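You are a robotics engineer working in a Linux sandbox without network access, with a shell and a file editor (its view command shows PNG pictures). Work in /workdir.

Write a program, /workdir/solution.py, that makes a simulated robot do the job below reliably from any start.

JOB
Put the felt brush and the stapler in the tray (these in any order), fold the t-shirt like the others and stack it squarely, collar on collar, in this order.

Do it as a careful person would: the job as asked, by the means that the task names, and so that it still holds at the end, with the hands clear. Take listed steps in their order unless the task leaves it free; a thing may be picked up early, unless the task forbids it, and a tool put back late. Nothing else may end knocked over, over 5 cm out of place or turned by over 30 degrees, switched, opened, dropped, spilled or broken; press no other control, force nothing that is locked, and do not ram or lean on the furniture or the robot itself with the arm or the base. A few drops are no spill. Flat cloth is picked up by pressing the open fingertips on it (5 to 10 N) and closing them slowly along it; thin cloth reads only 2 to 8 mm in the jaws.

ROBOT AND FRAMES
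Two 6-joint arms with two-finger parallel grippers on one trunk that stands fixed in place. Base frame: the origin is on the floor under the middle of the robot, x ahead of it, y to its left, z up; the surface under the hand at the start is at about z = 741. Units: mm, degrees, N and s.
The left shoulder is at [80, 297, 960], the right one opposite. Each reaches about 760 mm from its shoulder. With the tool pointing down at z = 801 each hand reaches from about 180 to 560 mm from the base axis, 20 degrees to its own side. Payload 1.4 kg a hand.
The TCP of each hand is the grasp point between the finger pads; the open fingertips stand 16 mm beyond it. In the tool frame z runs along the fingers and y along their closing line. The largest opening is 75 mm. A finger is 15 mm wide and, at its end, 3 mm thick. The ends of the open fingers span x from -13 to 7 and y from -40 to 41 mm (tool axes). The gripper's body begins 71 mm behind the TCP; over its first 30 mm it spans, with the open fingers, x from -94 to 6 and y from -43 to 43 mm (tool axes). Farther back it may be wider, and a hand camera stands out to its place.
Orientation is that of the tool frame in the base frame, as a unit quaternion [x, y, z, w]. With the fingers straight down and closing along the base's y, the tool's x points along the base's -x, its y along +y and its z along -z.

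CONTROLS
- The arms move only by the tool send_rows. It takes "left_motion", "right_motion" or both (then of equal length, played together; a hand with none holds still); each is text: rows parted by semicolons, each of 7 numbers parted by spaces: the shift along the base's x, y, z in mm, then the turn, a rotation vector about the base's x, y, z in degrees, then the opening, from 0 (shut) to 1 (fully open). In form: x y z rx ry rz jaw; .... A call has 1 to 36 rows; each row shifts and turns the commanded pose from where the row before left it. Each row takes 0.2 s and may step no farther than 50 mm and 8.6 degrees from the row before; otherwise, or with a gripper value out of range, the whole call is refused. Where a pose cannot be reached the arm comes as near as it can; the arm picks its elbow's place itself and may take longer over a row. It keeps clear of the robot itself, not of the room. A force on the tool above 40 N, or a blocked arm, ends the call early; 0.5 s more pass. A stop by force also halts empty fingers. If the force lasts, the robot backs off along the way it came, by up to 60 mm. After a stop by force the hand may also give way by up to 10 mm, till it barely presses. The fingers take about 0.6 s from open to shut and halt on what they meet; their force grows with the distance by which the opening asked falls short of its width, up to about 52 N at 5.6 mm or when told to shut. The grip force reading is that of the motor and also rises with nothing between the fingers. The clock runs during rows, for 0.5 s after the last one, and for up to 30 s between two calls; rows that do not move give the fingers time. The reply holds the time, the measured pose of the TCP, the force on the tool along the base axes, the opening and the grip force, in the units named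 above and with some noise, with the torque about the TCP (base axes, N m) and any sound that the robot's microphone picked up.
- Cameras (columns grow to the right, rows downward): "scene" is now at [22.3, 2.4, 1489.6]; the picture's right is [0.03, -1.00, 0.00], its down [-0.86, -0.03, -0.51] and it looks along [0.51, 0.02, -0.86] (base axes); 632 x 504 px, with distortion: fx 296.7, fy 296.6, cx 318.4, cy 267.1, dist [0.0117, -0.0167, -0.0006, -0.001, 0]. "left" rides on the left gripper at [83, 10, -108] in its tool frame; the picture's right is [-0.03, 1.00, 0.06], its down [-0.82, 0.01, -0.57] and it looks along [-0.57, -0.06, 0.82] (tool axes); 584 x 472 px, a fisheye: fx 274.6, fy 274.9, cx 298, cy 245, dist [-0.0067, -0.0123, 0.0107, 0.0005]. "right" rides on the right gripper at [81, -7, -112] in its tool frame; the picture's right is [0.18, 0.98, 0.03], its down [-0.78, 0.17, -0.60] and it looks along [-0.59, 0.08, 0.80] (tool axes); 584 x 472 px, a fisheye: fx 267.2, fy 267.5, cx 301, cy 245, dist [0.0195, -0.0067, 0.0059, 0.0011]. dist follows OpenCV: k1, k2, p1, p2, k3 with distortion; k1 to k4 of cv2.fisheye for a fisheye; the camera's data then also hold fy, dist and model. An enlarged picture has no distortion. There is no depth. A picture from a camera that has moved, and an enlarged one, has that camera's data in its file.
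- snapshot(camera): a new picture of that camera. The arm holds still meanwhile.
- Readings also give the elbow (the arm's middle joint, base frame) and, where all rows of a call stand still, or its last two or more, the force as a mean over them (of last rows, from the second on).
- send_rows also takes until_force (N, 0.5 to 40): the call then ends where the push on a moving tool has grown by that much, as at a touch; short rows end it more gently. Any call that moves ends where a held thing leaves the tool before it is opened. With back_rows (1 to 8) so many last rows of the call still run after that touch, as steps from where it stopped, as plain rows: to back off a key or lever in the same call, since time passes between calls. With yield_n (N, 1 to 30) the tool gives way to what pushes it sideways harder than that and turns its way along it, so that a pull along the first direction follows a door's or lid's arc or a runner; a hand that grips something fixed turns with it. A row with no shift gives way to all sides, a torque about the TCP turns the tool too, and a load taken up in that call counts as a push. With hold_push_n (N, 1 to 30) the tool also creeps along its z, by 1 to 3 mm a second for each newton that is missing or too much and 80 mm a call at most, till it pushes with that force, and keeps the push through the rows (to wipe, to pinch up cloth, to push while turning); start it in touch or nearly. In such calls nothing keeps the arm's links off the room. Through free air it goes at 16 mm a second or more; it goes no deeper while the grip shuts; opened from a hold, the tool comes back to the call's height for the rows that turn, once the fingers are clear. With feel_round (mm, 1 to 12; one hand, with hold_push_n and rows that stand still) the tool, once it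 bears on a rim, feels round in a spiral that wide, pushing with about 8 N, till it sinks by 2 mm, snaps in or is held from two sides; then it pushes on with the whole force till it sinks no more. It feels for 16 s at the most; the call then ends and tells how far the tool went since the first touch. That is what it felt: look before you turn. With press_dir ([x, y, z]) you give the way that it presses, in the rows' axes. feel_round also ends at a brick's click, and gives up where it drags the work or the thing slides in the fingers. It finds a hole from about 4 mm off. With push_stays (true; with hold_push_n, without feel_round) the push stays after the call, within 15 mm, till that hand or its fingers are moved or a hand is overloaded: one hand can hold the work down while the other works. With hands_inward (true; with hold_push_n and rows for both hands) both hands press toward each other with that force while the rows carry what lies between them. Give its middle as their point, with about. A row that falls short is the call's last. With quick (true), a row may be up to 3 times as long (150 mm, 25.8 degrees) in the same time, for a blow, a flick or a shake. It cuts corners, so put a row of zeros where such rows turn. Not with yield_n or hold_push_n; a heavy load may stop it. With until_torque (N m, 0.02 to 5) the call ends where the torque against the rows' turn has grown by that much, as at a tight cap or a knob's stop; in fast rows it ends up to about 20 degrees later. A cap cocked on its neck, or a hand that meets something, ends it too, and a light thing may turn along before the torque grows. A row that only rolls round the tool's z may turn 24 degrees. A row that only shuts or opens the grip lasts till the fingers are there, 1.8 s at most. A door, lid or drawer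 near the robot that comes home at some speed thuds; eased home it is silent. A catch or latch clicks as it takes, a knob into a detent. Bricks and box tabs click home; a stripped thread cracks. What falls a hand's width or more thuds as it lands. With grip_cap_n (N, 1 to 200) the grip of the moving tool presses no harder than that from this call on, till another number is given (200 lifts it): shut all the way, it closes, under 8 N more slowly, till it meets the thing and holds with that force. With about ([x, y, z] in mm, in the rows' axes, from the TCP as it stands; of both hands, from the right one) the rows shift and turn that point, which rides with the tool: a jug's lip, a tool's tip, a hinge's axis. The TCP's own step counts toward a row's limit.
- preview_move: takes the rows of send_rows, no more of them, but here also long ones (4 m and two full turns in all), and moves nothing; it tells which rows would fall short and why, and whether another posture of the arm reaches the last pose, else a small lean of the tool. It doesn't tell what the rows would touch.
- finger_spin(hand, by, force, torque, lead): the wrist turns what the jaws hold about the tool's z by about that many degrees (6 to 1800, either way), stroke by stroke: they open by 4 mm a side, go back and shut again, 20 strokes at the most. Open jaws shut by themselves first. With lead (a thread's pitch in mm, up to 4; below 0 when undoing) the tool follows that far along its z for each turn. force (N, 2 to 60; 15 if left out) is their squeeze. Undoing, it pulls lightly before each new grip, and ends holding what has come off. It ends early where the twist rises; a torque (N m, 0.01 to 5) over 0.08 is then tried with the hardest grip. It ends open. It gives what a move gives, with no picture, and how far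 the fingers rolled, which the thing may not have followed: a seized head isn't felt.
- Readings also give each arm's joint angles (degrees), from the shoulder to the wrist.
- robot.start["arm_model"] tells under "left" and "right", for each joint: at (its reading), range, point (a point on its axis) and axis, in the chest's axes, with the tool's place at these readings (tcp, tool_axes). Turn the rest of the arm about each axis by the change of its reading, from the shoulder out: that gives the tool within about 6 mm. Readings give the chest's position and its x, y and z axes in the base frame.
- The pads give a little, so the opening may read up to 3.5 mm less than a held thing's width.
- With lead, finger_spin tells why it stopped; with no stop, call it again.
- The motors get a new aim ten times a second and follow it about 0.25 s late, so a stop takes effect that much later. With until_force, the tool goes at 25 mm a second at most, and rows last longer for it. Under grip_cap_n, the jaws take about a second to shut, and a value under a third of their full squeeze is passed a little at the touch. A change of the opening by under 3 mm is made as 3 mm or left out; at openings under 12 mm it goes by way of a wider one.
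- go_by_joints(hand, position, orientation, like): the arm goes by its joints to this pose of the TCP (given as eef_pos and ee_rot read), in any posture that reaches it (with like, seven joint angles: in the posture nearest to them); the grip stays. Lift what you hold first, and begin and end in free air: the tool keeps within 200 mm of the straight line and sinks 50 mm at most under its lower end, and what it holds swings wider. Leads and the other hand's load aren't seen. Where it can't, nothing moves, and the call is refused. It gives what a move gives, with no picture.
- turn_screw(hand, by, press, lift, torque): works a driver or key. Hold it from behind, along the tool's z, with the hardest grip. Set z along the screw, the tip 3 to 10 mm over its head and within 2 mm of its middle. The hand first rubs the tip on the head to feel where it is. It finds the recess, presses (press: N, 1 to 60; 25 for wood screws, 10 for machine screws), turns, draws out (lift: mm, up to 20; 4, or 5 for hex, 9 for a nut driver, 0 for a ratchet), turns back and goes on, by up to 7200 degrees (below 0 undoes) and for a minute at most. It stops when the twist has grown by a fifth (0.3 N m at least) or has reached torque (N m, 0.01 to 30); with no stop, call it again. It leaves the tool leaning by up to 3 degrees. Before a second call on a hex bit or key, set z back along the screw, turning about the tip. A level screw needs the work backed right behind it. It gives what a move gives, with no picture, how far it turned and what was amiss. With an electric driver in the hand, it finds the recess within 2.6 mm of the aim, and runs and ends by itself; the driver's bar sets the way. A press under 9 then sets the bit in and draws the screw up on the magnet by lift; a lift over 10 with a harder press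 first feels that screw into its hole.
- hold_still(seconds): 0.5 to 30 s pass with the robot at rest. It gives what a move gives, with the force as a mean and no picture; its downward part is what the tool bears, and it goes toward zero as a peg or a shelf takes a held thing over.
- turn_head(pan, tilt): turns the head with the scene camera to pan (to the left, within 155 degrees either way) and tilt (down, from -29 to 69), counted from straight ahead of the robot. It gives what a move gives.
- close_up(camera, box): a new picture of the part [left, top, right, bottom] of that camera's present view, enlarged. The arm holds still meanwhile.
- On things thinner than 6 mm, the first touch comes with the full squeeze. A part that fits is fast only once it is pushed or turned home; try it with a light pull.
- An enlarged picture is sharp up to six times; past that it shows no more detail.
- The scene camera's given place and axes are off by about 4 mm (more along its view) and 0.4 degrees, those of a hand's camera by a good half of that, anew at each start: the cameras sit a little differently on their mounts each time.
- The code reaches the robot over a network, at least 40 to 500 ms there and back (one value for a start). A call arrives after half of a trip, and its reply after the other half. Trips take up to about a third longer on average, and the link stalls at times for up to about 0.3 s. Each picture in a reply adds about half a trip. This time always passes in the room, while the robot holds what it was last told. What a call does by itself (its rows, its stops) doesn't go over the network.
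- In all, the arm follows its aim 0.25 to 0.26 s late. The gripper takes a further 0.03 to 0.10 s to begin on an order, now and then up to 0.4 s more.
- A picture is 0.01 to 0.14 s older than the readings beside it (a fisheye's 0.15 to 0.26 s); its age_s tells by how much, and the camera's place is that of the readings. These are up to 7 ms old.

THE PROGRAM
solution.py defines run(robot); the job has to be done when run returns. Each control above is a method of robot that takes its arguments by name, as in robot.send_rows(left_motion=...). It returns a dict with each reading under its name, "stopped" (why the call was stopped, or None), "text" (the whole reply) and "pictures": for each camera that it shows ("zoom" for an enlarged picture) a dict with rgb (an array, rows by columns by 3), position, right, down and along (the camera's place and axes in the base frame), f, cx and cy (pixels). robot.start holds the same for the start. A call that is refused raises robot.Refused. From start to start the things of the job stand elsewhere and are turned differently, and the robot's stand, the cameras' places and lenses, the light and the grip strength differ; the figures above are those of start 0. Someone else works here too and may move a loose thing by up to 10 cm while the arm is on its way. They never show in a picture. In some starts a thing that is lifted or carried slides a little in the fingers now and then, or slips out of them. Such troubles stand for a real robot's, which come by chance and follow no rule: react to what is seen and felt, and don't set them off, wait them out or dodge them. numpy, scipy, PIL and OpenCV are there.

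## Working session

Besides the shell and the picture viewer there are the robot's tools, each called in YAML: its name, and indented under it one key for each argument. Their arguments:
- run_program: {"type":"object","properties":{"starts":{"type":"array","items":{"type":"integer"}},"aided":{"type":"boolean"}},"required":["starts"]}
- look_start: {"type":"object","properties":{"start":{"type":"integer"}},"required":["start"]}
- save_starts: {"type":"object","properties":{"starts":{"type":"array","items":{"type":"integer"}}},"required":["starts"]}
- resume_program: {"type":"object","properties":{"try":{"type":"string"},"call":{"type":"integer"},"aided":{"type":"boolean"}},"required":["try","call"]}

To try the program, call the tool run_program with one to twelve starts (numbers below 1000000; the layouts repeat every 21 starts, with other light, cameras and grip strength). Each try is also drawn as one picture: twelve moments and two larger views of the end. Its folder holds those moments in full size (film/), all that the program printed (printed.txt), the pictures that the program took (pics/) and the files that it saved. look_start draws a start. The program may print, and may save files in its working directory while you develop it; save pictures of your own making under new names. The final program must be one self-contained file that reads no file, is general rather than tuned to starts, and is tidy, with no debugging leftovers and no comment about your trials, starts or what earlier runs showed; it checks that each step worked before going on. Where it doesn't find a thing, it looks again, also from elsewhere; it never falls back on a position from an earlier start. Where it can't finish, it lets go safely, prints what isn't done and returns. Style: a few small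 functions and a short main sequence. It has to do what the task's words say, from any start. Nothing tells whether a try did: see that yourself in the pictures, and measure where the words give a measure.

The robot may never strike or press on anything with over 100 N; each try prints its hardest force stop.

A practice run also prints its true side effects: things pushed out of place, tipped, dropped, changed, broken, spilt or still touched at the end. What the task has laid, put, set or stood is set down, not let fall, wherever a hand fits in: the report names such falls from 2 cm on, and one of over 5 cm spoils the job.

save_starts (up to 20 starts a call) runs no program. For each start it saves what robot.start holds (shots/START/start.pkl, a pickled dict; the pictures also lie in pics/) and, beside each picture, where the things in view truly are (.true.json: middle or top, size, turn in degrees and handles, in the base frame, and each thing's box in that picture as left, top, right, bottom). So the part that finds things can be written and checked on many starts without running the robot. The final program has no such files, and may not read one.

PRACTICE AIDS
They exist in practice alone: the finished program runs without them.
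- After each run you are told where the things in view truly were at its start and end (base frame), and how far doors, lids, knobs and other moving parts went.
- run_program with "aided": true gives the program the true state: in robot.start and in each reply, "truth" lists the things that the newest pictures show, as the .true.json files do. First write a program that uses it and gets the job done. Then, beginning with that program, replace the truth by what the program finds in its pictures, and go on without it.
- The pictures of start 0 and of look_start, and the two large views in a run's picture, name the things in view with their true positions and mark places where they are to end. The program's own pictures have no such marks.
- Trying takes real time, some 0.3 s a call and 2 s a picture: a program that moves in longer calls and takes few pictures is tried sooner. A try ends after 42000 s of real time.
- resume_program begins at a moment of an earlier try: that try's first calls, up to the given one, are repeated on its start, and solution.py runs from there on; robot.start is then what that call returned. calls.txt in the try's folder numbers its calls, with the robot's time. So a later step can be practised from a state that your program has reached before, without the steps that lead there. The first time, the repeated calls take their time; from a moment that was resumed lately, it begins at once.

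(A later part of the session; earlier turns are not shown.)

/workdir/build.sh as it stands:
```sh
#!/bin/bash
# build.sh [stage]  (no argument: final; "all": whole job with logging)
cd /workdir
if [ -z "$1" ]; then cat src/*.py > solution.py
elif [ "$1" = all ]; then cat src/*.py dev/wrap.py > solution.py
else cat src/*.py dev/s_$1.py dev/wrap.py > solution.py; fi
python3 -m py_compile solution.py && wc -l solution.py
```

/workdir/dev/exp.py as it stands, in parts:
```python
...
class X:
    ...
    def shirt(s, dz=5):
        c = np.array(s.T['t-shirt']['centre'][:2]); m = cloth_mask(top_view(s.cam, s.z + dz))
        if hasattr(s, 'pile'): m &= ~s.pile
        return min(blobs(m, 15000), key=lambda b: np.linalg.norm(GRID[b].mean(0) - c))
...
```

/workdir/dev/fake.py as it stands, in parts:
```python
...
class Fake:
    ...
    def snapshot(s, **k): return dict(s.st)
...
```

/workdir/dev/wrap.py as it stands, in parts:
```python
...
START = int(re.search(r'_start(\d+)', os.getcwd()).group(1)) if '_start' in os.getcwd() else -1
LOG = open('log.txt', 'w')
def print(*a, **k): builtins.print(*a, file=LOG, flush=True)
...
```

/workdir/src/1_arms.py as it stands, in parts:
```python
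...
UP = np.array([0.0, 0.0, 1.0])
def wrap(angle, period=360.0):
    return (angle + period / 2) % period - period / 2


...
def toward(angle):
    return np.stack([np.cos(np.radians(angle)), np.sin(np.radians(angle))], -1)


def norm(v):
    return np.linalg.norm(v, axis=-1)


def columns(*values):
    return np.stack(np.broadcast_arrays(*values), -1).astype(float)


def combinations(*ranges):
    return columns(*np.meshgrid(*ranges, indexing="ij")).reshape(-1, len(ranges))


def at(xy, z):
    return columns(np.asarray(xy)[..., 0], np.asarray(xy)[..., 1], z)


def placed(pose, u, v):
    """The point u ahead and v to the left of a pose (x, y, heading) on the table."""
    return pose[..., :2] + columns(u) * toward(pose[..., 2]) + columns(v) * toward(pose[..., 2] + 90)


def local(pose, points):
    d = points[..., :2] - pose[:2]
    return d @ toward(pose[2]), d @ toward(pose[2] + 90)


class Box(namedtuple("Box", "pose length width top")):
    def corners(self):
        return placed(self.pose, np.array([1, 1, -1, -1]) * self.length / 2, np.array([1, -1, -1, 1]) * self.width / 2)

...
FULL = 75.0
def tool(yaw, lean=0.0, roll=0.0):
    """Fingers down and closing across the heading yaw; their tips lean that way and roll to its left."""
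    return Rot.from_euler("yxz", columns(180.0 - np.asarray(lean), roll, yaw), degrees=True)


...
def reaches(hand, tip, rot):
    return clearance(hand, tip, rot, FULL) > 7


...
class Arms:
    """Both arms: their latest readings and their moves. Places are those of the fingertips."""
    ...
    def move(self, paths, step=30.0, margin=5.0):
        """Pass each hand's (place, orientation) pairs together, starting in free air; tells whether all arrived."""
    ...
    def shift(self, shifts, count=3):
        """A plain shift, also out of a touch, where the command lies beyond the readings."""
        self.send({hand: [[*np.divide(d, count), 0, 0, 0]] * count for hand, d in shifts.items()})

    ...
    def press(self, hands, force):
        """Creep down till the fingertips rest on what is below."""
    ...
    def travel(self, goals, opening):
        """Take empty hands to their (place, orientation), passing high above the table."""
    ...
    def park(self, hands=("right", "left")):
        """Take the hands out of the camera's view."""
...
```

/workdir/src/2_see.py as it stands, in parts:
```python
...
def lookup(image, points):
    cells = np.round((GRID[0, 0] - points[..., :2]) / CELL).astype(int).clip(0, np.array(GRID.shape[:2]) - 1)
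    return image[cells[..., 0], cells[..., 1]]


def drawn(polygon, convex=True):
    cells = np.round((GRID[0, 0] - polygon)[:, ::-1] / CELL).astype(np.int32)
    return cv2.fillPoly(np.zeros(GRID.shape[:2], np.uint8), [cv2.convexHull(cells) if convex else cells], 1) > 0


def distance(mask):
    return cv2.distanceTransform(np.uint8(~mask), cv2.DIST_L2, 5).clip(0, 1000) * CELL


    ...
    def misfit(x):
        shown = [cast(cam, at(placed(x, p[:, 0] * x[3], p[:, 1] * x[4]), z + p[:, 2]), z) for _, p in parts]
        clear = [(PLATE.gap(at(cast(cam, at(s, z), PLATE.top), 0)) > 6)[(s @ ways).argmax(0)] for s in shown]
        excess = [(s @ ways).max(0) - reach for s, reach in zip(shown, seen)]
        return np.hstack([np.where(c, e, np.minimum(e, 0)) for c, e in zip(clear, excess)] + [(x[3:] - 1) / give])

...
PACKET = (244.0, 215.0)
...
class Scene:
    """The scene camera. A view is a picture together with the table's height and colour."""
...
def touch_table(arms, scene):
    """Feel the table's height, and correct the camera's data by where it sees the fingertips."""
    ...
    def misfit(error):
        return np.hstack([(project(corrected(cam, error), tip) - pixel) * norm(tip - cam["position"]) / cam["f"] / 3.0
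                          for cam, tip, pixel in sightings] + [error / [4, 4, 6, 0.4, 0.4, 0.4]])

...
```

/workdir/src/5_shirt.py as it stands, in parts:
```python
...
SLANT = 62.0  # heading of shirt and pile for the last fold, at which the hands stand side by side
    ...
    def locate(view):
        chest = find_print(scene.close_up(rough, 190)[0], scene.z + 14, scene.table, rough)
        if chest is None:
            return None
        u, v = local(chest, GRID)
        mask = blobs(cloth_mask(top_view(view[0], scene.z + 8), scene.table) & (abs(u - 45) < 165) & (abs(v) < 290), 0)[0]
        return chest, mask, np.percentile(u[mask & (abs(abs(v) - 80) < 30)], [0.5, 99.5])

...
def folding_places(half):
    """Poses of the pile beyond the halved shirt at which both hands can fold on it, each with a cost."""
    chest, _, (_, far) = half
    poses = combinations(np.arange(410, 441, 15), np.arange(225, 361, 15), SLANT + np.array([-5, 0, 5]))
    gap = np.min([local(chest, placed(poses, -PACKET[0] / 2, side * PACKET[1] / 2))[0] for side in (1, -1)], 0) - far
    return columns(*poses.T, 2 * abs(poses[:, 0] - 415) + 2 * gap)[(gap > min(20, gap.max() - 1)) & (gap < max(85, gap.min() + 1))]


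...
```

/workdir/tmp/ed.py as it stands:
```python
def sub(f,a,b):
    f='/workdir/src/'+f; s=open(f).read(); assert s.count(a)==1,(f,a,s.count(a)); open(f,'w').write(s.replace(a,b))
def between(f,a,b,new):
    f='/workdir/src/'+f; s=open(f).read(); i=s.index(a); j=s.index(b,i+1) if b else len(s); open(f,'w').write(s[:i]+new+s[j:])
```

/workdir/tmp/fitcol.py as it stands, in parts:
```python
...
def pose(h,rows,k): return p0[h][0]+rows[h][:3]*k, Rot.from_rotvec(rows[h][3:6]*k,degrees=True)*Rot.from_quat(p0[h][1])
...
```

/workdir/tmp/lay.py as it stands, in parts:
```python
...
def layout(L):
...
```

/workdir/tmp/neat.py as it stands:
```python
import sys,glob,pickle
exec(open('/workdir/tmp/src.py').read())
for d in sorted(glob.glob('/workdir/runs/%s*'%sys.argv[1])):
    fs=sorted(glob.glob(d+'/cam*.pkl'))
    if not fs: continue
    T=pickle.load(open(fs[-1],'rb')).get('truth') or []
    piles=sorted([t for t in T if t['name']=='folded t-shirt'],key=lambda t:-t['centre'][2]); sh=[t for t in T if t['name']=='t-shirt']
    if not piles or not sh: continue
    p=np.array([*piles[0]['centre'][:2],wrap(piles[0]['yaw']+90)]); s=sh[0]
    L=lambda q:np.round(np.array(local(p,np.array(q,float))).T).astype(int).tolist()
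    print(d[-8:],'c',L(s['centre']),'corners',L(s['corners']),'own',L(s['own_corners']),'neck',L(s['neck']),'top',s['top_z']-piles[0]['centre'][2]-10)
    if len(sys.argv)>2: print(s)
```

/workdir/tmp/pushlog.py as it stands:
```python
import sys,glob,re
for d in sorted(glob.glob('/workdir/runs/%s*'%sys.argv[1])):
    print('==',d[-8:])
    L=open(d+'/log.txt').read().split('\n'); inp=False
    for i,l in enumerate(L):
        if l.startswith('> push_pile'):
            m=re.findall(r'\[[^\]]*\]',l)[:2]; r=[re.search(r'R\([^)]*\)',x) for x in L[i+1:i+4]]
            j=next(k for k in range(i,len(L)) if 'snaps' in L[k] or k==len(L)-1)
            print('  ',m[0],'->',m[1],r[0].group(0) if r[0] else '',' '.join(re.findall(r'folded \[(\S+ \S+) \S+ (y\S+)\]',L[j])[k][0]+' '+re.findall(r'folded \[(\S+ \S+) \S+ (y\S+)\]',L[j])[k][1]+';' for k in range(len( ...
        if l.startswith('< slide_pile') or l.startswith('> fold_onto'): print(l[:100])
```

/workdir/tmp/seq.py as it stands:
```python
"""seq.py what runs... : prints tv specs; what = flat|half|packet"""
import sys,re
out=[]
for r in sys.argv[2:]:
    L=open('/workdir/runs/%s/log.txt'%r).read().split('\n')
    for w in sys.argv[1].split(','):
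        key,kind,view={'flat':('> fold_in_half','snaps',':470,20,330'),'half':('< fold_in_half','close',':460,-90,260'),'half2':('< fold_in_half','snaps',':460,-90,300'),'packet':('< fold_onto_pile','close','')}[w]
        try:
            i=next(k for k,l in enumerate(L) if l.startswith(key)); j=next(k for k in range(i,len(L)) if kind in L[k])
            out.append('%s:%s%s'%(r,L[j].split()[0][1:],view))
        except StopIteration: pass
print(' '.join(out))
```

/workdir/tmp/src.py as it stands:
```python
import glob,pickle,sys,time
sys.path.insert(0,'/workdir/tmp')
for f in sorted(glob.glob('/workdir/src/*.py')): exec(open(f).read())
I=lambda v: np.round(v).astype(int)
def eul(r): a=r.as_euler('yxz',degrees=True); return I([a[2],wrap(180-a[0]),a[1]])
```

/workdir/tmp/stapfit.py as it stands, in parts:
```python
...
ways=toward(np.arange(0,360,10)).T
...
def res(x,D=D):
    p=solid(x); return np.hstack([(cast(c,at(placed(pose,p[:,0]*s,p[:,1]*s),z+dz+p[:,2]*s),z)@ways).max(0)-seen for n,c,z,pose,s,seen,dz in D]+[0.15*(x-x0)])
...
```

```bash
cd /workdir && cat >> tmp/stapfit.py <<'E'
D=[(n,c,z,pose+[0,0,180],s,seen,dz) for n,c,z,pose,s,seen,dz in D]
f=optimize.least_squares(res,x0,loss='soft_l1',f_scale=2,args=(D,)); R=res(f.x,D)[:-len(x0)].reshape(len(D),-1); print(np.round(f.x).reshape(-1,3).astype(int).tolist(),np.std(R))
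sh=R@ways.T/18
for d,r,s in zip(D,R,sh):
    if d[0][:3]=='014' or abs(s).max()>10: print(d[0],np.round(d[3]),np.round(s),np.round(np.std(r-s@ways),1))
E
python3 tmp/stapfit.py
```

```text
81 [[-66, -6, 48], [-67, 6, 55], [-62, 16, 48], [0, 17, 47], [42, 9, 48], [63, 16, 28], [72, 8, 34], [64, 2, 50]] 6.7377867033716665
[[-72, 9, 34], [-63, 1, 51], [-62, 17, 27], [-10, 18, 44], [39, 17, 48], [62, 15, 49], [67, 6, 49], [67, 6, 55]] 6.7711137268886405
009_start0:35 [596. 554.  29.] [ -6. -14.] 1.5
009_start1:33 [725. 380. 120.] [17.  3.] 2.1
009_start3:32 [709. 410. 111.] [ 3. 11.] 1.8
009_start3:37 [709. 410. 111.] [ 3. 11.] 1.8
009_start3:45 [705. 407. 126.] [ 2. 11.] 1.8
010_start11:37 [730. 327.  12.] [20. -6.] 1.4
010_start11:49 [399.  88.   0.] [13. -7.] 0.7
010_start17:36 [639. 417. 352.] [-16.   1.] 1.3
010_start6:36 [679. 411. 356.] [ -4. -10.] 1.4
010_start7:34 [529. 526.  73.] [-11.  -2.] 1.5
010_start9:41 [675. 454. 318.] [-16. -20.] 1.6
011_start10:35 [739. 298.  26.] [10.  5.] 1.2
011_start13:33 [687. 368.  39.] [ -5. -12.] 1.4
011_start13:45 [362. 118. 359.] [ -2. -10.] 0.6
011_start17:36 [639. 417. 352.] [-16.   1.] 1.3
011_start17:48 [374. -11.   1.] [-11.   8.] 0.7
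011_start2:56 [ 376. -160.  186.] [ -4. -14.] 5.7
011_start7:34 [529. 526.  73.] [-11.  -2.] 1.5
014_start105:35 [596. 554.  29.] [-4. -3.] 1.3
014_start105:47 [364. -87. 358.] [-2. -4.] 0.7
014_start107:33 [674. 476. 183.] [-7. -5.] 2.3
014_start107:45 [ 377. -114.  181.] [-2. -1.] 0.9
014_start108:33 [709. 410. 111.] [1. 2.] 1.6
014_start108:38 [709. 410. 111.] [1. 2.] 1.6
014_start110:35 [663. 438.  57.] [10.  0.] 1.4
014_start110:47 [387.  18. 359.] [ 6. -1.] 0.6
014_start112:34 [529. 527.  73.] [-6.  6.] 1.3
014_start112:46 [392.   5. 358.] [-3.  4.] 0.5
014_start112:51 [392.   5. 358.] [-3.  4.] 0.5
014_start113:36 [680. 580.  52.] [ -2. -15.] 1.8
014_start113:48 [341.  47.   2.] [  1. -11.] 0.7
014_start115:35 [739. 298.  26.] [9. 0.] 1.2
014_start115:47 [421.  70.   0.] [ 6. -2.] 0.4
014_start119:37 [782. 330.  18.] [-0. -8.] 1.7
014_start119:49 [368.  62.   1.] [ 2. -4.] 0.5
014_start120:37 [616. 319.   3.] [6. 8.] 0.9
014_start120:48 [601. 237.   9.] [3. 7.] 1.0
014_start120:60 [ 397. -117.  352.] [2. 6.] 0.6
014_start122:36 [639. 417. 352.] [6. 4.] 1.4
014_start122:48 [379.  -9.   2.] [2. 2.] 0.5
014_start123:34 [681. 455.  68.] [8. 5.] 1.4
014_start123:46 [413. -17.   1.] [ 8. -1.] 0.5
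014_start125:35 [532. 402.  77.] [-2. -4.] 1.2
014_start125:47 [378.  43.   3.] [ 2. -1.] 0.5
```

```bash
cd /workdir && cat > tmp/putz.py <<'E'
import sys,glob,re,numpy as np
A=lambda s:np.array(s.strip('[]()R').replace(',',' ').split(),float)
o={}
for pat in sys.argv[1:]:
  for d in sorted(glob.glob('/workdir/runs/%s*'%pat)):
    L=open(d+'/log.txt').read().split('\n')
    for i,l in enumerate(L):
        if l.startswith('> carry_thing'):
            P=[A(x) for x in re.findall(r'\[[^\]]*\]',l)]; j=next((k for k in range(i,len(L)) if L[k].startswith('< carry')),None)
            if j is None or j-i<8: continue
            t=A(re.search(r'\[[^\]]*\]',L[j-3]).group(0))
            if np.linalg.norm((t-P[2])[:2])<30: o.setdefault(('brush' if ', 39,' in l else 'stap')+('L' if 'left' in l else 'R'),[]).append(int(t[2]-P[2][2]))
for k in o: print(k,sorted(o[k]))
E
python3 tmp/putz.py 010 011 014; cat dev/s_things.py; cat tmp/t_pile.py; cat tmp/ed.py
```

```text
brushR [0, 0, 1, 1, 1, 1, 1, 1, 2, 2, 2, 2, 2, 2, 2, 2, 2, 2, 2, 2, 2, 2, 3, 3, 3, 4, 4, 4, 5, 5, 5, 6]
stapL [-2, -2, -1, 0, 1, 1, 1, 2, 2, 2, 2, 2, 3, 3, 4, 4, 4, 4, 4, 5, 5, 5, 5, 5, 5, 6, 7, 7, 7]
stapR [0, 1, 1, 1, 1, 1, 2, 2, 2, 2, 2, 2, 2, 3, 3, 3, 3, 3, 3, 3, 3, 3, 3, 3, 3, 4, 4, 4, 5, 5, 10]


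def stage(robot):
    arms, scene = Arms(robot), Scene(robot)
    arms.park()
    touch_table(arms, scene)
    print('z', scene.z, 'error', short(scene.error))
    pile = scene.find("the tray, the shirt and its pile", find_layout)[2]
    put_in_tray(arms, scene, "the brush", pile)
    put_in_tray(arms, scene, "the stapler", pile)
exec(open('tmp/src.py').read()); from lay import layout
for L in range(21):
    D=layout(L); z=740
    B=lambda t,da,l,w,h: Box(np.array([*t['centre'][:2],t['yaw']+da]),l,w,z+h)
    tray=B(D['tray'],90,D['tray']['size'][1],D['tray']['size'][0],30)
    pile=B(D['pile'],90,244,215,45) if 'pile' in D else Box(np.array([471,448,0.]),244,215,z+45)
    o=[L]; t0=time.time()
    end=np.array([402.,-190,SLANT]); end[1]+=max(local(end,tray.corners())[0].max()+15,0)/np.sin(np.radians(SLANT))
    chest=at(placed(end,72,0),SLANT); sh=drawn(placed(chest,*np.array([(-84,185),(-84,-185),(-30,-245),(165,-185),(165,185),(-30,245)]).T))
    G=folding_places((chest,sh,(-84,165))); o+=[I(pile.pose),len(G)]; ko=distance(sh)
    a=pile.pose
    for goals,k,st in ((G,ko,PUSH_STYLES),([*pile.pose,0]+combinations([-14,-6],[-6,6],[-4,0,4],[0]),ko+999,[s for s in PUSH_STYLES if s[1]!=12])):
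        o.append('|')
        for b in plan_slide(a,goals,z,k,st)[1]:
            c,ct=plan_pushes(a,b[None],z,k,st); o+=[I(b),'n%d s%d l%d r%d c%d'%(ct[0,0]%360,ct[0,2],ct[0,4],ct[0,5],min(c[0],9999))]; a=b
    print(*o,round(time.time()-t0,1))
def sub(f,a,b):
    f='/workdir/src/'+f; s=open(f).read(); assert s.count(a)==1,(f,a,s.count(a)); open(f,'w').write(s.replace(a,b))
def between(f,a,b,new):
    f='/workdir/src/'+f; s=open(f).read(); i=s.index(a); j=s.index(b,i+1) if b else len(s); open(f,'w').write(s[:i]+new+s[j:])
```

```bash
cd /workdir && cp -r src tmp/src_014 && cat > src/4_pile.py <<'E'


# ---------------------------------------------------------------- sliding the pile
PUSHES = combinations([0, 90, 180, 270], np.linspace(-0.33, 0.33, 7))  # way in the pile's frame, degrees of turn per mm
# The hand's lean and roll, and their cost: fingertips that lean toward the pile spare what lies on it.
PUSH_STYLES = np.array(sorted([(lean, roll, cost + abs(roll)) for lean, cost in ((-18, 0), (-9, 1), (0, 4), (12, 14))
                               for roll in (0, 8, -8)], key=lambda style: style[2]) + [(12, 0, np.inf)])
SPACING = np.array([15.0, 15.0, 5.0])
HOPELESS = 4000.0


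def pushed(poses, push, length):
    """Where a push leaves the pile; the fingers hardly grip its side, so it moves squarely ahead of them."""
    turn = push[1] * length
    return at(poses[..., :2] + columns(length * np.sinc(turn / 360)) * toward(poses[..., 2] + push[0] + turn / 2), poses[..., 2] + turn)


def pusher(poses, push, style, z, back=0.0):
    """The left hand's pose with its open fingertips against the bulging side of the pile's lowest shirt."""
    offset, (lean, roll, _) = np.clip(-130 * push[1], -30, 30), style
    side = placed(at(placed(poses, 9, 2), poses[..., 2] + push[0]), -PACKET[int(push[0] // 90 % 2)] / 2 - back, offset)
    return at(side, z + 10 + 0.2 * abs(lean) + 0.45 * abs(roll)), tool(poses[..., 2] + push[0] + 180 - 0.12 * offset, lean, roll)


def push_styles(poses, push, z):
    """For each pose of the pile, the best style in which the hand reaches it for this push."""
    styles = np.tile(PUSH_STYLES[-1], (len(poses), 1))
    for style in PUSH_STYLES[:-1]:
        waiting = np.flatnonzero(styles[:, 2] == np.inf)
        if len(waiting):
            styles[waiting[reaches("left", *pusher(poses[waiting], push, style, z, 15))]] = style
    return styles


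class Pile:
    """The pile of folded shirts, and a lattice of its poses on which the pushes are planned."""

    def __init__(self, home, z):
        self.home, self.pose, self.z = home, home, z
        self.origin = home - np.ceil((home - [225, 150, -35]) / SPACING) * SPACING
        self.lattice = self.origin + SPACING * columns(*np.indices((26, 34, 26)))
        self.poses = self.lattice.reshape(-1, 3)
        self.strain = [push_styles(self.poses, push, z)[:, 2] for push in PUSHES]

    def cells(self, poses):
        return np.moveaxis((poses - self.origin) / SPACING, -1, 0)

    def nearest(self, poses):
        return np.ravel_multi_index(np.rint(self.cells(poses)).astype(int), self.lattice.shape[:3], mode="clip").astype(np.int32)

    def efforts(self, room, care):
        """Cost per mm of each push at each pose; room maps the distance to what must not be touched."""
        rim = placed(self.poses[:, None], *(combinations([-1, 0, 1], [-1, 0, 1]) * PACKET / 2).T)
        free = (lookup(room, rim) > 12).all(1) & (self.poses[:, 0] > min(self.home[0], 320) - 20) & (self.poses[:, 1] < self.home[1] + 20)
        hand_free = [lookup(room, pusher(self.poses, push, PUSH_STYLES[0], self.z, 35)[0]) > 42 for push in PUSHES]
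        return [np.where(free & fits, 0.3 + care * strain, np.inf).astype(np.float32) for fits, strain in zip(hand_free, self.strain)]

    def prospects(self, misfit, efforts):
        """The cost still to be expected after a push that aims at each pose, given that pushes stray."""
        passed = [self.nearest(pushed(self.poses, push, np.arange(0, 211, 15)[:, None])) for push in PUSHES]
        costs = [100 + 15 * np.cumsum(effort[cells], 0) for effort, cells in zip(efforts, passed)]
        value = np.minimum(misfit(self.poses), HOPELESS)
        for _ in range(8):
            expected = ndimage.gaussian_filter(value.reshape(self.lattice.shape[:3]), 0.7, mode="nearest")
            value = np.min([value] + [(cost + expected.ravel()[cells]).min(0) for cost, cells in zip(costs, passed)], 0)
        return expected

    def best_push(self, prospects, efforts):
        lengths, options = np.arange(0, 211, 5), []
        for push, effort in zip(PUSHES, efforts):
            ends = pushed(self.pose, push, lengths)
            rate = ndimage.map_coordinates(np.minimum(effort, 30).reshape(prospects.shape), self.cells(ends), order=1, cval=30)
            costs = 100 + 5 * np.cumsum(rate) + ndimage.map_coordinates(prospects, self.cells(ends), order=1, cval=HOPELESS)
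            options += [(cost, push, length) for cost, length, worst in zip(costs, lengths, np.maximum.accumulate(rate)) if length > 10 and worst < 24]
        return min(options, key=lambda option: option[0], default=(np.inf, None, 0))

    def push(self, arms, push, length):
        poses = pushed(self.pose, push, np.linspace(0, length, 2 + length // 30))
        styles = push_styles(poses, push, self.z)
        tip, rot = pusher(poses[0], push, styles[0], self.z, 45)
        if arms.travel({"left": (tip + 30 * UP, rot)}, FULL):
            arms.move({"left": [(tip + 3 * UP, rot)] + [pusher(pose, push, style, self.z) for pose, style in zip(poses, styles)]}, 16)
            arms.move({"left": [(arms.tip("left") + at(-30 * toward(poses[-1, 2] + push[0]), 8), arms.rot("left"))]})
            self.pose = poses[-1]
        arms.park(["left"])

    def slide(self, arms, scene, misfit, locate, room, care):
        """Push the pile and look where it has got to, till another push would not lessen its misfit; gives that."""
        efforts = self.efforts(room, care)
        prospects = self.prospects(misfit, efforts)
        for count in range(10):
            cost, push, length = self.best_push(prospects, efforts)
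            if cost + 40 * count >= min(misfit(self.pose), HOPELESS):
                break
            self.push(arms, push, length)
            self.pose = scene.find("the pile", lambda view: locate(view, self.pose[2]))
        return misfit(self.pose)

    def displacement(self, poses):
        return 0.7 * norm((poses - self.home + [3, 0, 0]) * [1, 1, 2]) ** 2
E
cat > tmp/e.py <<'E'
exec(open('/workdir/tmp/ed.py').read())
between('5_shirt.py','def folding_places','def fold_onto_pile','''def folding_misfit(half, poses):
    """How badly these poses of the pile suit the last fold: it needs both hands, and room beyond the halved shirt."""
    chest, _, (_, far) = half
    x, y, angle = np.moveaxis(poses, -1, 0)
    gap = np.min([local(chest, placed(poses, -PACKET[0] / 2, side * PACKET[1] / 2))[0] for side in (1, -1)], 0) - far
    excess = [np.maximum(420 - 3 * (angle - 56), 390) - x, x - 445, 3 * (56 - angle), 3 * (angle - 72), 30 - gap, y - 340]
    return 2 * (np.maximum(excess, 0) ** 2).sum(0) + np.maximum(y - 250, 0)


''')
E
python3 tmp/e.py; cat > tmp/t_pile.py <<'E'
exec(open('tmp/src.py').read()); from lay import layout
import sys
rng=np.random.default_rng(1)
class Sc:
    def find(s,n,f): return P.pose
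def fake(self,arms,push,length):
    st=push_styles(pushed(self.pose,push,np.linspace(0,length,4)),push,self.z)
    e=pushed(self.pose,push,max(length+NOISE*rng.normal(0,8),0)); self.pose=at(placed(at(e,e[2]+push[0]),0,NOISE*rng.normal(0,0.08)*length),e[2]+NOISE*rng.normal(0,2.5))
    LOG.append('n%d k%.1f L%d l%d..%d r%d>%s'%(push[0],push[1],length,st[0,0],st[-1,0],abs(st[:,1]).max(),I(self.pose)))
Pile.push=fake
_p=Pile.prospects; C={}
def pr(self,m,e):
    if KEY not in C: C[KEY]=_p(self,m,e)
    return C[KEY]
Pile.prospects=pr
_e=Pile.efforts
def ef(self,*a):
    if (KEY,) not in C: C[KEY,]=_e(self,*a)
    return C[KEY,]
Pile.efforts=ef
for L in map(int,sys.argv[1:]):
    D=layout(L); z=740
    B=lambda t,da,l,w,h: Box(np.array([*t['centre'][:2],t['yaw']+da]),l,w,z+h)
    tray=B(D['tray'],90,D['tray']['size'][1],D['tray']['size'][0],30)
    pile=B(D['pile'],90,244,215,45) if 'pile' in D else Box(np.array([471,448,0.]),244,215,z+45)
    t0=time.time()
    end=np.array([402.,-190,SLANT]); end[1]+=max(local(end,tray.corners())[0].max()+15,0)/np.sin(np.radians(SLANT))
    chest=at(placed(end,72,0),SLANT); sh=drawn(placed(chest,*np.array([(-84,185),(-84,-185),(-30,-245),(165,-185),(165,185),(-30,245)]).T))
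    P=Pile(at(pile.pose,wrap(pile.pose[2])),z); ko=distance(sh); R=[]
    for k in range(21):
        NOISE=k>0; LOG=[]; P.pose=P.home
        KEY=(L,0); a=P.slide(None,Sc(),lambda p:folding_misfit((chest,sh,(-84,165)),p),None,ko,0.05); n=len(LOG); LOG.append('|')
        KEY=(L,1); b=P.slide(None,Sc(),P.displacement,None,ko+999,0.25)
        if k==0: print(L,I(P.home),*LOG,round(time.time()-t0))
        else: R.append((a,b,n,len(LOG)-n-1))
    R=np.array(R); print('     fail out %d back %d  pushes %.1f %.1f max %d %d'%((R[:,0]>600).sum(),(R[:,1]>700).sum(),*R[:,2:].mean(0),*R[:,2:].max(0)),flush=True)
E
(python3 tmp/t_pile.py 0 2 5 7 8 10 > tmp/o1.txt 2>&1 &  python3 tmp/t_pile.py 11 14 15 17 18 20 > tmp/o2.txt 2>&1; wait); cat tmp/o1.txt tmp/o2.txt
```

```text
0 [331 526   5] n270 k0.2 L210 l-18..-18 r0>[427 346  51] n180 k0.3 L40 l0..-18 r0>[406 312  64] | n0 k-0.3 L40 l-18..-18 r0>[427 346  51] n90 k-0.2 L210 l-9..-18 r0>[331 526   5] 11
     fail out 0 back 0  pushes 1.8 2.2 max 2 3
2 [333 468   8] n270 k0.3 L135 l-18..0 r0>[399 354  53] n270 k0.1 L30 l-9..-18 r0>[424 337  56] | n90 k-0.3 L155 l0..-18 r0>[348 466   5] 10
     fail out 0 back 0  pushes 2.2 1.6 max 3 3
5 [369 466  11] n270 k0.3 L135 l-18..-18 r0>[441 356  56] n180 k0.2 L50 l0..-18 r0>[417 312  67] | n0 k-0.3 L40 l-18..-18 r0>[437 347  53] n90 k-0.3 L135 l0..-18 r0>[369 460   9] 10
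     fail out 0 back 0  pushes 1.8 1.9 max 2 3
7 [327 517  12] n270 k0.2 L205 l-18..-18 r8>[440 352  57] n180 k0.2 L45 l0..-18 r0>[419 313  67] | n0 k-0.2 L45 l-18..-18 r0>[440 352  57] n90 k-0.2 L205 l0..-18 r0>[327 517  12] 11
     fail out 0 back 0  pushes 1.4 2.2 max 2 4
8 [354 572  -5] n270 k0.3 L195 l0..-18 r8>[438 407  59] n180 k0.1 L85 l0..-18 r8>[401 331  69] | n0 k-0.1 L80 l-18..-18 r0>[436 403  60] n90 k-0.3 L195 l0..-18 r0>[350 567  -4] 11
     fail out 0 back 0  pushes 2.4 2.4 max 3 3
10 [414 384   3] n270 k0.3 L120 l-18..-18 r0>[460 276  43] n90 k0.3 L60 l12..0 r8>[412 312  62] | n270 k-0.3 L60 l-18..-18 r0>[460 276  43] n90 k-0.3 L120 l0..-18 r0>[414 384   3] 11
     fail out 0 back 0  pushes 2.2 2.8 max 3 4
11 [406 369 -20] n270 k0.3 L90 l-18..-18 r0>[398 280  10] n90 k0.3 L80 l-18..-18 r0>[367 353  36] n270 k0.1 L100 l-18..-18 r0>[433 279  47] n0 k0.3 L25 l-18..-18 r0>[449 298  55] | n90 k-0.3 L90 l0..-18 r8>[391 366  26] n270 k-0.3 L65 l-18..-18 r0>[408 303   4] n90 k-0.3 L65 l-18..-18 r0>[415 368 -17] 11
     fail out 0 back 0  pushes 4.2 3.0 max 7 4
14 [471 448   0] n270 k0.2 L125 l0..-18 r0>[500 328  28] n90 k0.3 L55 l12..12 r8>[468 372  46] n180 k0.2 L90 l12..-18 r8>[417 298  65] | n0 k-0.2 L70 l-18..-18 r8>[454 357  50] n270 k-0.3 L60 l-18..-18 r0>[493 311  30] n90 k-0.2 L140 l0..-18 r0>[457 445  -1] 10
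     fail out 0 back 0  pushes 3.0 3.2 max 3 5
15 [352 367  -8] n270 k0.3 L60 l-18..-18 r0>[354 307  12] n90 k0.3 L50 l-18..-18 r0>[337 354  28] n270 k0.2 L55 l-18..12 r0>[368 309  40] n0 k0.3 L50 l0..-18 r0>[401 346  57] n270 k0.0 L40 l-18..-18 r0>[434 324  57] | n180 k-0.3 L90 l0..0 r8>[368 265  27] n90 k-0.3 L105 l-18..-18 r0>[350 367  -7] 10
     fail out 0 back 0  pushes 4.8 2.6 max 8 4
17 [257 479  -2] n0 k-0.1 L110 l-18..-18 r0>[366 464 -14] n270 k0.3 L185 l-9..-18 r0>[416 294  47] n0 k0.3 L35 l-18..-18 r0>[437 322  58] | n90 k-0.2 L200 l0..-18 r0>[321 479  14] n180 k-0.2 L65 l0..-18 r0>[256 471   0] 10
     fail out 0 back 0  pushes 3.2 2.4 max 5 4
18 [494 483 -15] n270 k0.2 L180 l12..-18 r8>[509 307  25] n90 k0.3 L70 l12..12 r8>[468 363  48] n180 k0.2 L80 l12..-18 r0>[424 297  65] | n0 k-0.2 L60 l-18..-18 r0>[455 348  52] n270 k-0.3 L70 l-18..-18 r0>[500 295  29] n90 k-0.2 L195 l0..-18 r8>[475 484 -14] 11
     fail out 0 back 0  pushes 3.4 3.7 max 6 10
20 [313 334   7] n270 k0.3 L50 l-18..-18 r0>[326 286  24] n90 k0.3 L30 l-18..-18 r0>[312 312  33] n270 k0.0 L45 l-18..-9 r8>[337 275  33] n270 k-0.3 L15 l-18..-18 r0>[344 262  28] n90 k-0.1 L30 l-18..-18 r0>[331 289  25] n90 k0.3 L35 l-18..-18 r0>[313 319  37] n270 k0.0 L50 l-18..0 r8>[343 278  37] n90 k0.3 L20 l-18..-18 r0>[330 294  43] n0 k0.2 L50 l12..-18 r8>[363 331  54] n270 k-0.2 L40 l-18..-18 r0>[393 306  46] | n180 k-0.3 L75 l0..-9 r0>[331 265  21] n90 k-0.2 L70 l-18..-18 r0>[315 333   5] 11
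     fail out 16 back 0  pushes 9.4 1.6 max 10 3
```

```bash
cd /workdir && cat > tmp/e.py <<'E'
exec(open('/workdir/tmp/ed.py').read())
sub('4_pile.py','np.linspace(-0.33, 0.33, 7)','np.linspace(-0.42, 0.42, 9)')
sub('4_pile.py','np.clip(-130 * push[1], -30, 30)','-105 * push[1]')
E
python3 tmp/e.py; python3 tmp/t_pile.py 20 15 > tmp/o1.txt 2>&1 & cd /workdir; sleep 3; sed -i 's/self.home\[1\] + 20/self.home[1] + 50/' src/4_pile.py;  python3 tmp/t_pile.py 20 15 > tmp/o2.txt 2>&1; wait; cat tmp/o1.txt tmp/o2.txt; python3 tmp/tv.py tmp/a.png 3 500 014_start125:73:450,200,450 014_start120:86:450,200,450 014_start122:81:450,200,450
```

```text
20 [313 334   7] n270 k0.4 L40 l-18..-18 r0>[324 296  24] n90 k0.4 L20 l-18..-18 r0>[314 313  32] n270 k0.0 L50 l-18..-9 r0>[341 271  32] n90 k0.4 L20 l-18..-18 r0>[329 287  41] n0 k0.4 L40 l12..-18 r0>[355 317  57] n270 k-0.4 L20 l-18..-18 r8>[371 305  49] n0 k0.4 L35 l-18..-18 r0>[390 334  64] | n180 k-0.4 L90 l-9..-9 r0>[328 272  26] n90 k-0.3 L60 l-18..-18 r0>[311 329   7] 14
     fail out 3 back 0  pushes 6.5 2.0 max 10 3
15 [352 367  -8] n270 k0.4 L80 l-18..0 r0>[364 289  26] n90 k0.4 L25 l-18..-18 r0>[351 311  36] n0 k0.4 L55 l12..-18 r8>[388 351  59] n270 k-0.1 L50 l-9..-18 r0>[430 323  54] | n180 k-0.2 L70 l0..-9 r8>[382 273  39] n90 k-0.4 L100 l-18..-18 r0>[351 365  -3] 14
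     fail out 0 back 0  pushes 3.7 2.4 max 6 3
20 [313 334   7] n270 k0.4 L30 l-18..-18 r0>[320 305  20] n90 k0.4 L15 l-18..-18 r0>[314 319  26] n270 k0.1 L55 l-18..0 r8>[341 271  32] n90 k0.4 L25 l-18..-18 r0>[326 290  42] n0 k0.4 L45 l12..-18 r0>[353 326  61] n0 k-0.1 L35 l-9..-18 r0>[371 356  57] n270 k-0.1 L80 l-18..-18 r0>[435 308  49] n180 k0.4 L40 l0..-18 r0>[414 274  66] | n90 k-0.4 L105 l0..-18 r0>[343 348  22] n180 k-0.4 L30 l-9..-9 r0>[314 340   9] 14
     fail out 2 back 0  pushes 7.6 2.0 max 10 3
15 [352 367  -8] n90 k0.4 L30 l-18..-18 r0>[353 397   5] n270 k0.3 L95 l-18..-18 r0>[384 308  35] n0 k0.4 L55 l-18..-18 r0>[422 348  58] | n180 k-0.3 L80 l0..0 r8>[366 292  32] n90 k-0.4 L85 l-18..-18 r0>[345 373  -3] 14
     fail out 0 back 0  pushes 3.5 2.3 max 5 4
```

View /workdir/tmp/a.png

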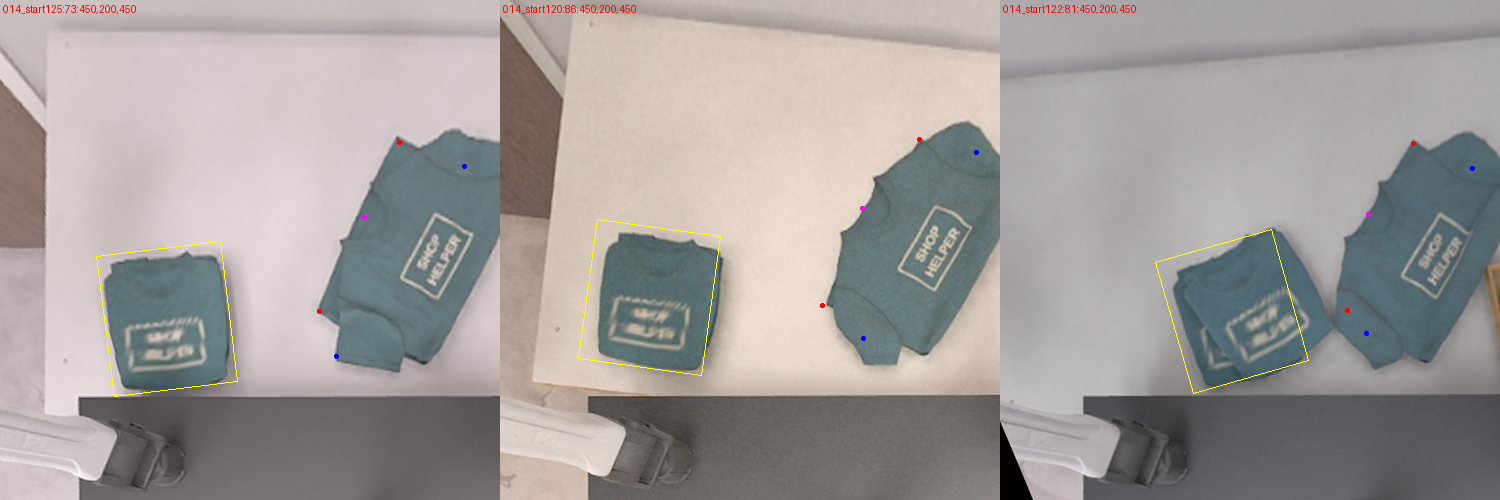

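```bash
cd /workdir
cat > dev/s_height.py <<'E'


def stage(robot):
    arms, scene = Arms(robot), Scene(robot)
    arms.park()
    touch_table(arms, scene)
    def truth():
        T = robot.r.snapshot(camera='scene')['truth']; robot.n += 1
        return [np.array([*t['centre'][:2], wrap(t['yaw'] + 90)]) for t in sorted([t for t in T if t['name'] == 'folded t-shirt'], key=lambda t: -t['centre'][2])]
    lean = (0, -9, -18)[START // 21 % 3]
    for h in (6, 1, -4, 10, 14, 18):
        for n in (270, 90, 0, 180):
            P = truth()
            if len(P) < 2: return
            push, style = np.array([n, 0.0]), (lean, 0, 0)
            tip, rot = pusher(P[0], push, style, scene.z, 32)
            if not reaches('left', tip, rot): continue
            arms.travel({'left': (tip + 10 * UP, rot)}, FULL)
            arms.press(['left'], 3)
            z0 = arms.tip('left')[2]
            arms.shift({'left': 22 * UP}, 2)
            arms.move({'left': [(at(tip, z0 + h), rot)]}, 16)
            z1 = arms.tip('left')[2]
            end = at(pusher(pushed(P[0], push, 40), push, style, scene.z)[0], z0 + h)
            arms.move({'left': [(end, rot)]}, 16)
            e, F, st = arms.tip('left'), arms.state['left_force'], arms.state['stopped']
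            arms.move({'left': [(e + at(-30 * toward(P[0][2] + n), 8), rot)]})
            arms.park(['left'])
            Q = truth()
            f = at(P[0], P[0][2] + n)
            print('RES lean %d h %d n %d touch %.0f z1 %.0f z2 %.0f Fz %.0f moved %s %s' % (lean, h, n, z0 - scene.z, z1 - z0, e[2] - z0, F[2], [int(local(f, q)[0] - local(f, p)[0]) for p, q in zip(P, Q)], 'STOP' if st else ''))
E
./build.sh height
```

```text
913 solution.py
```

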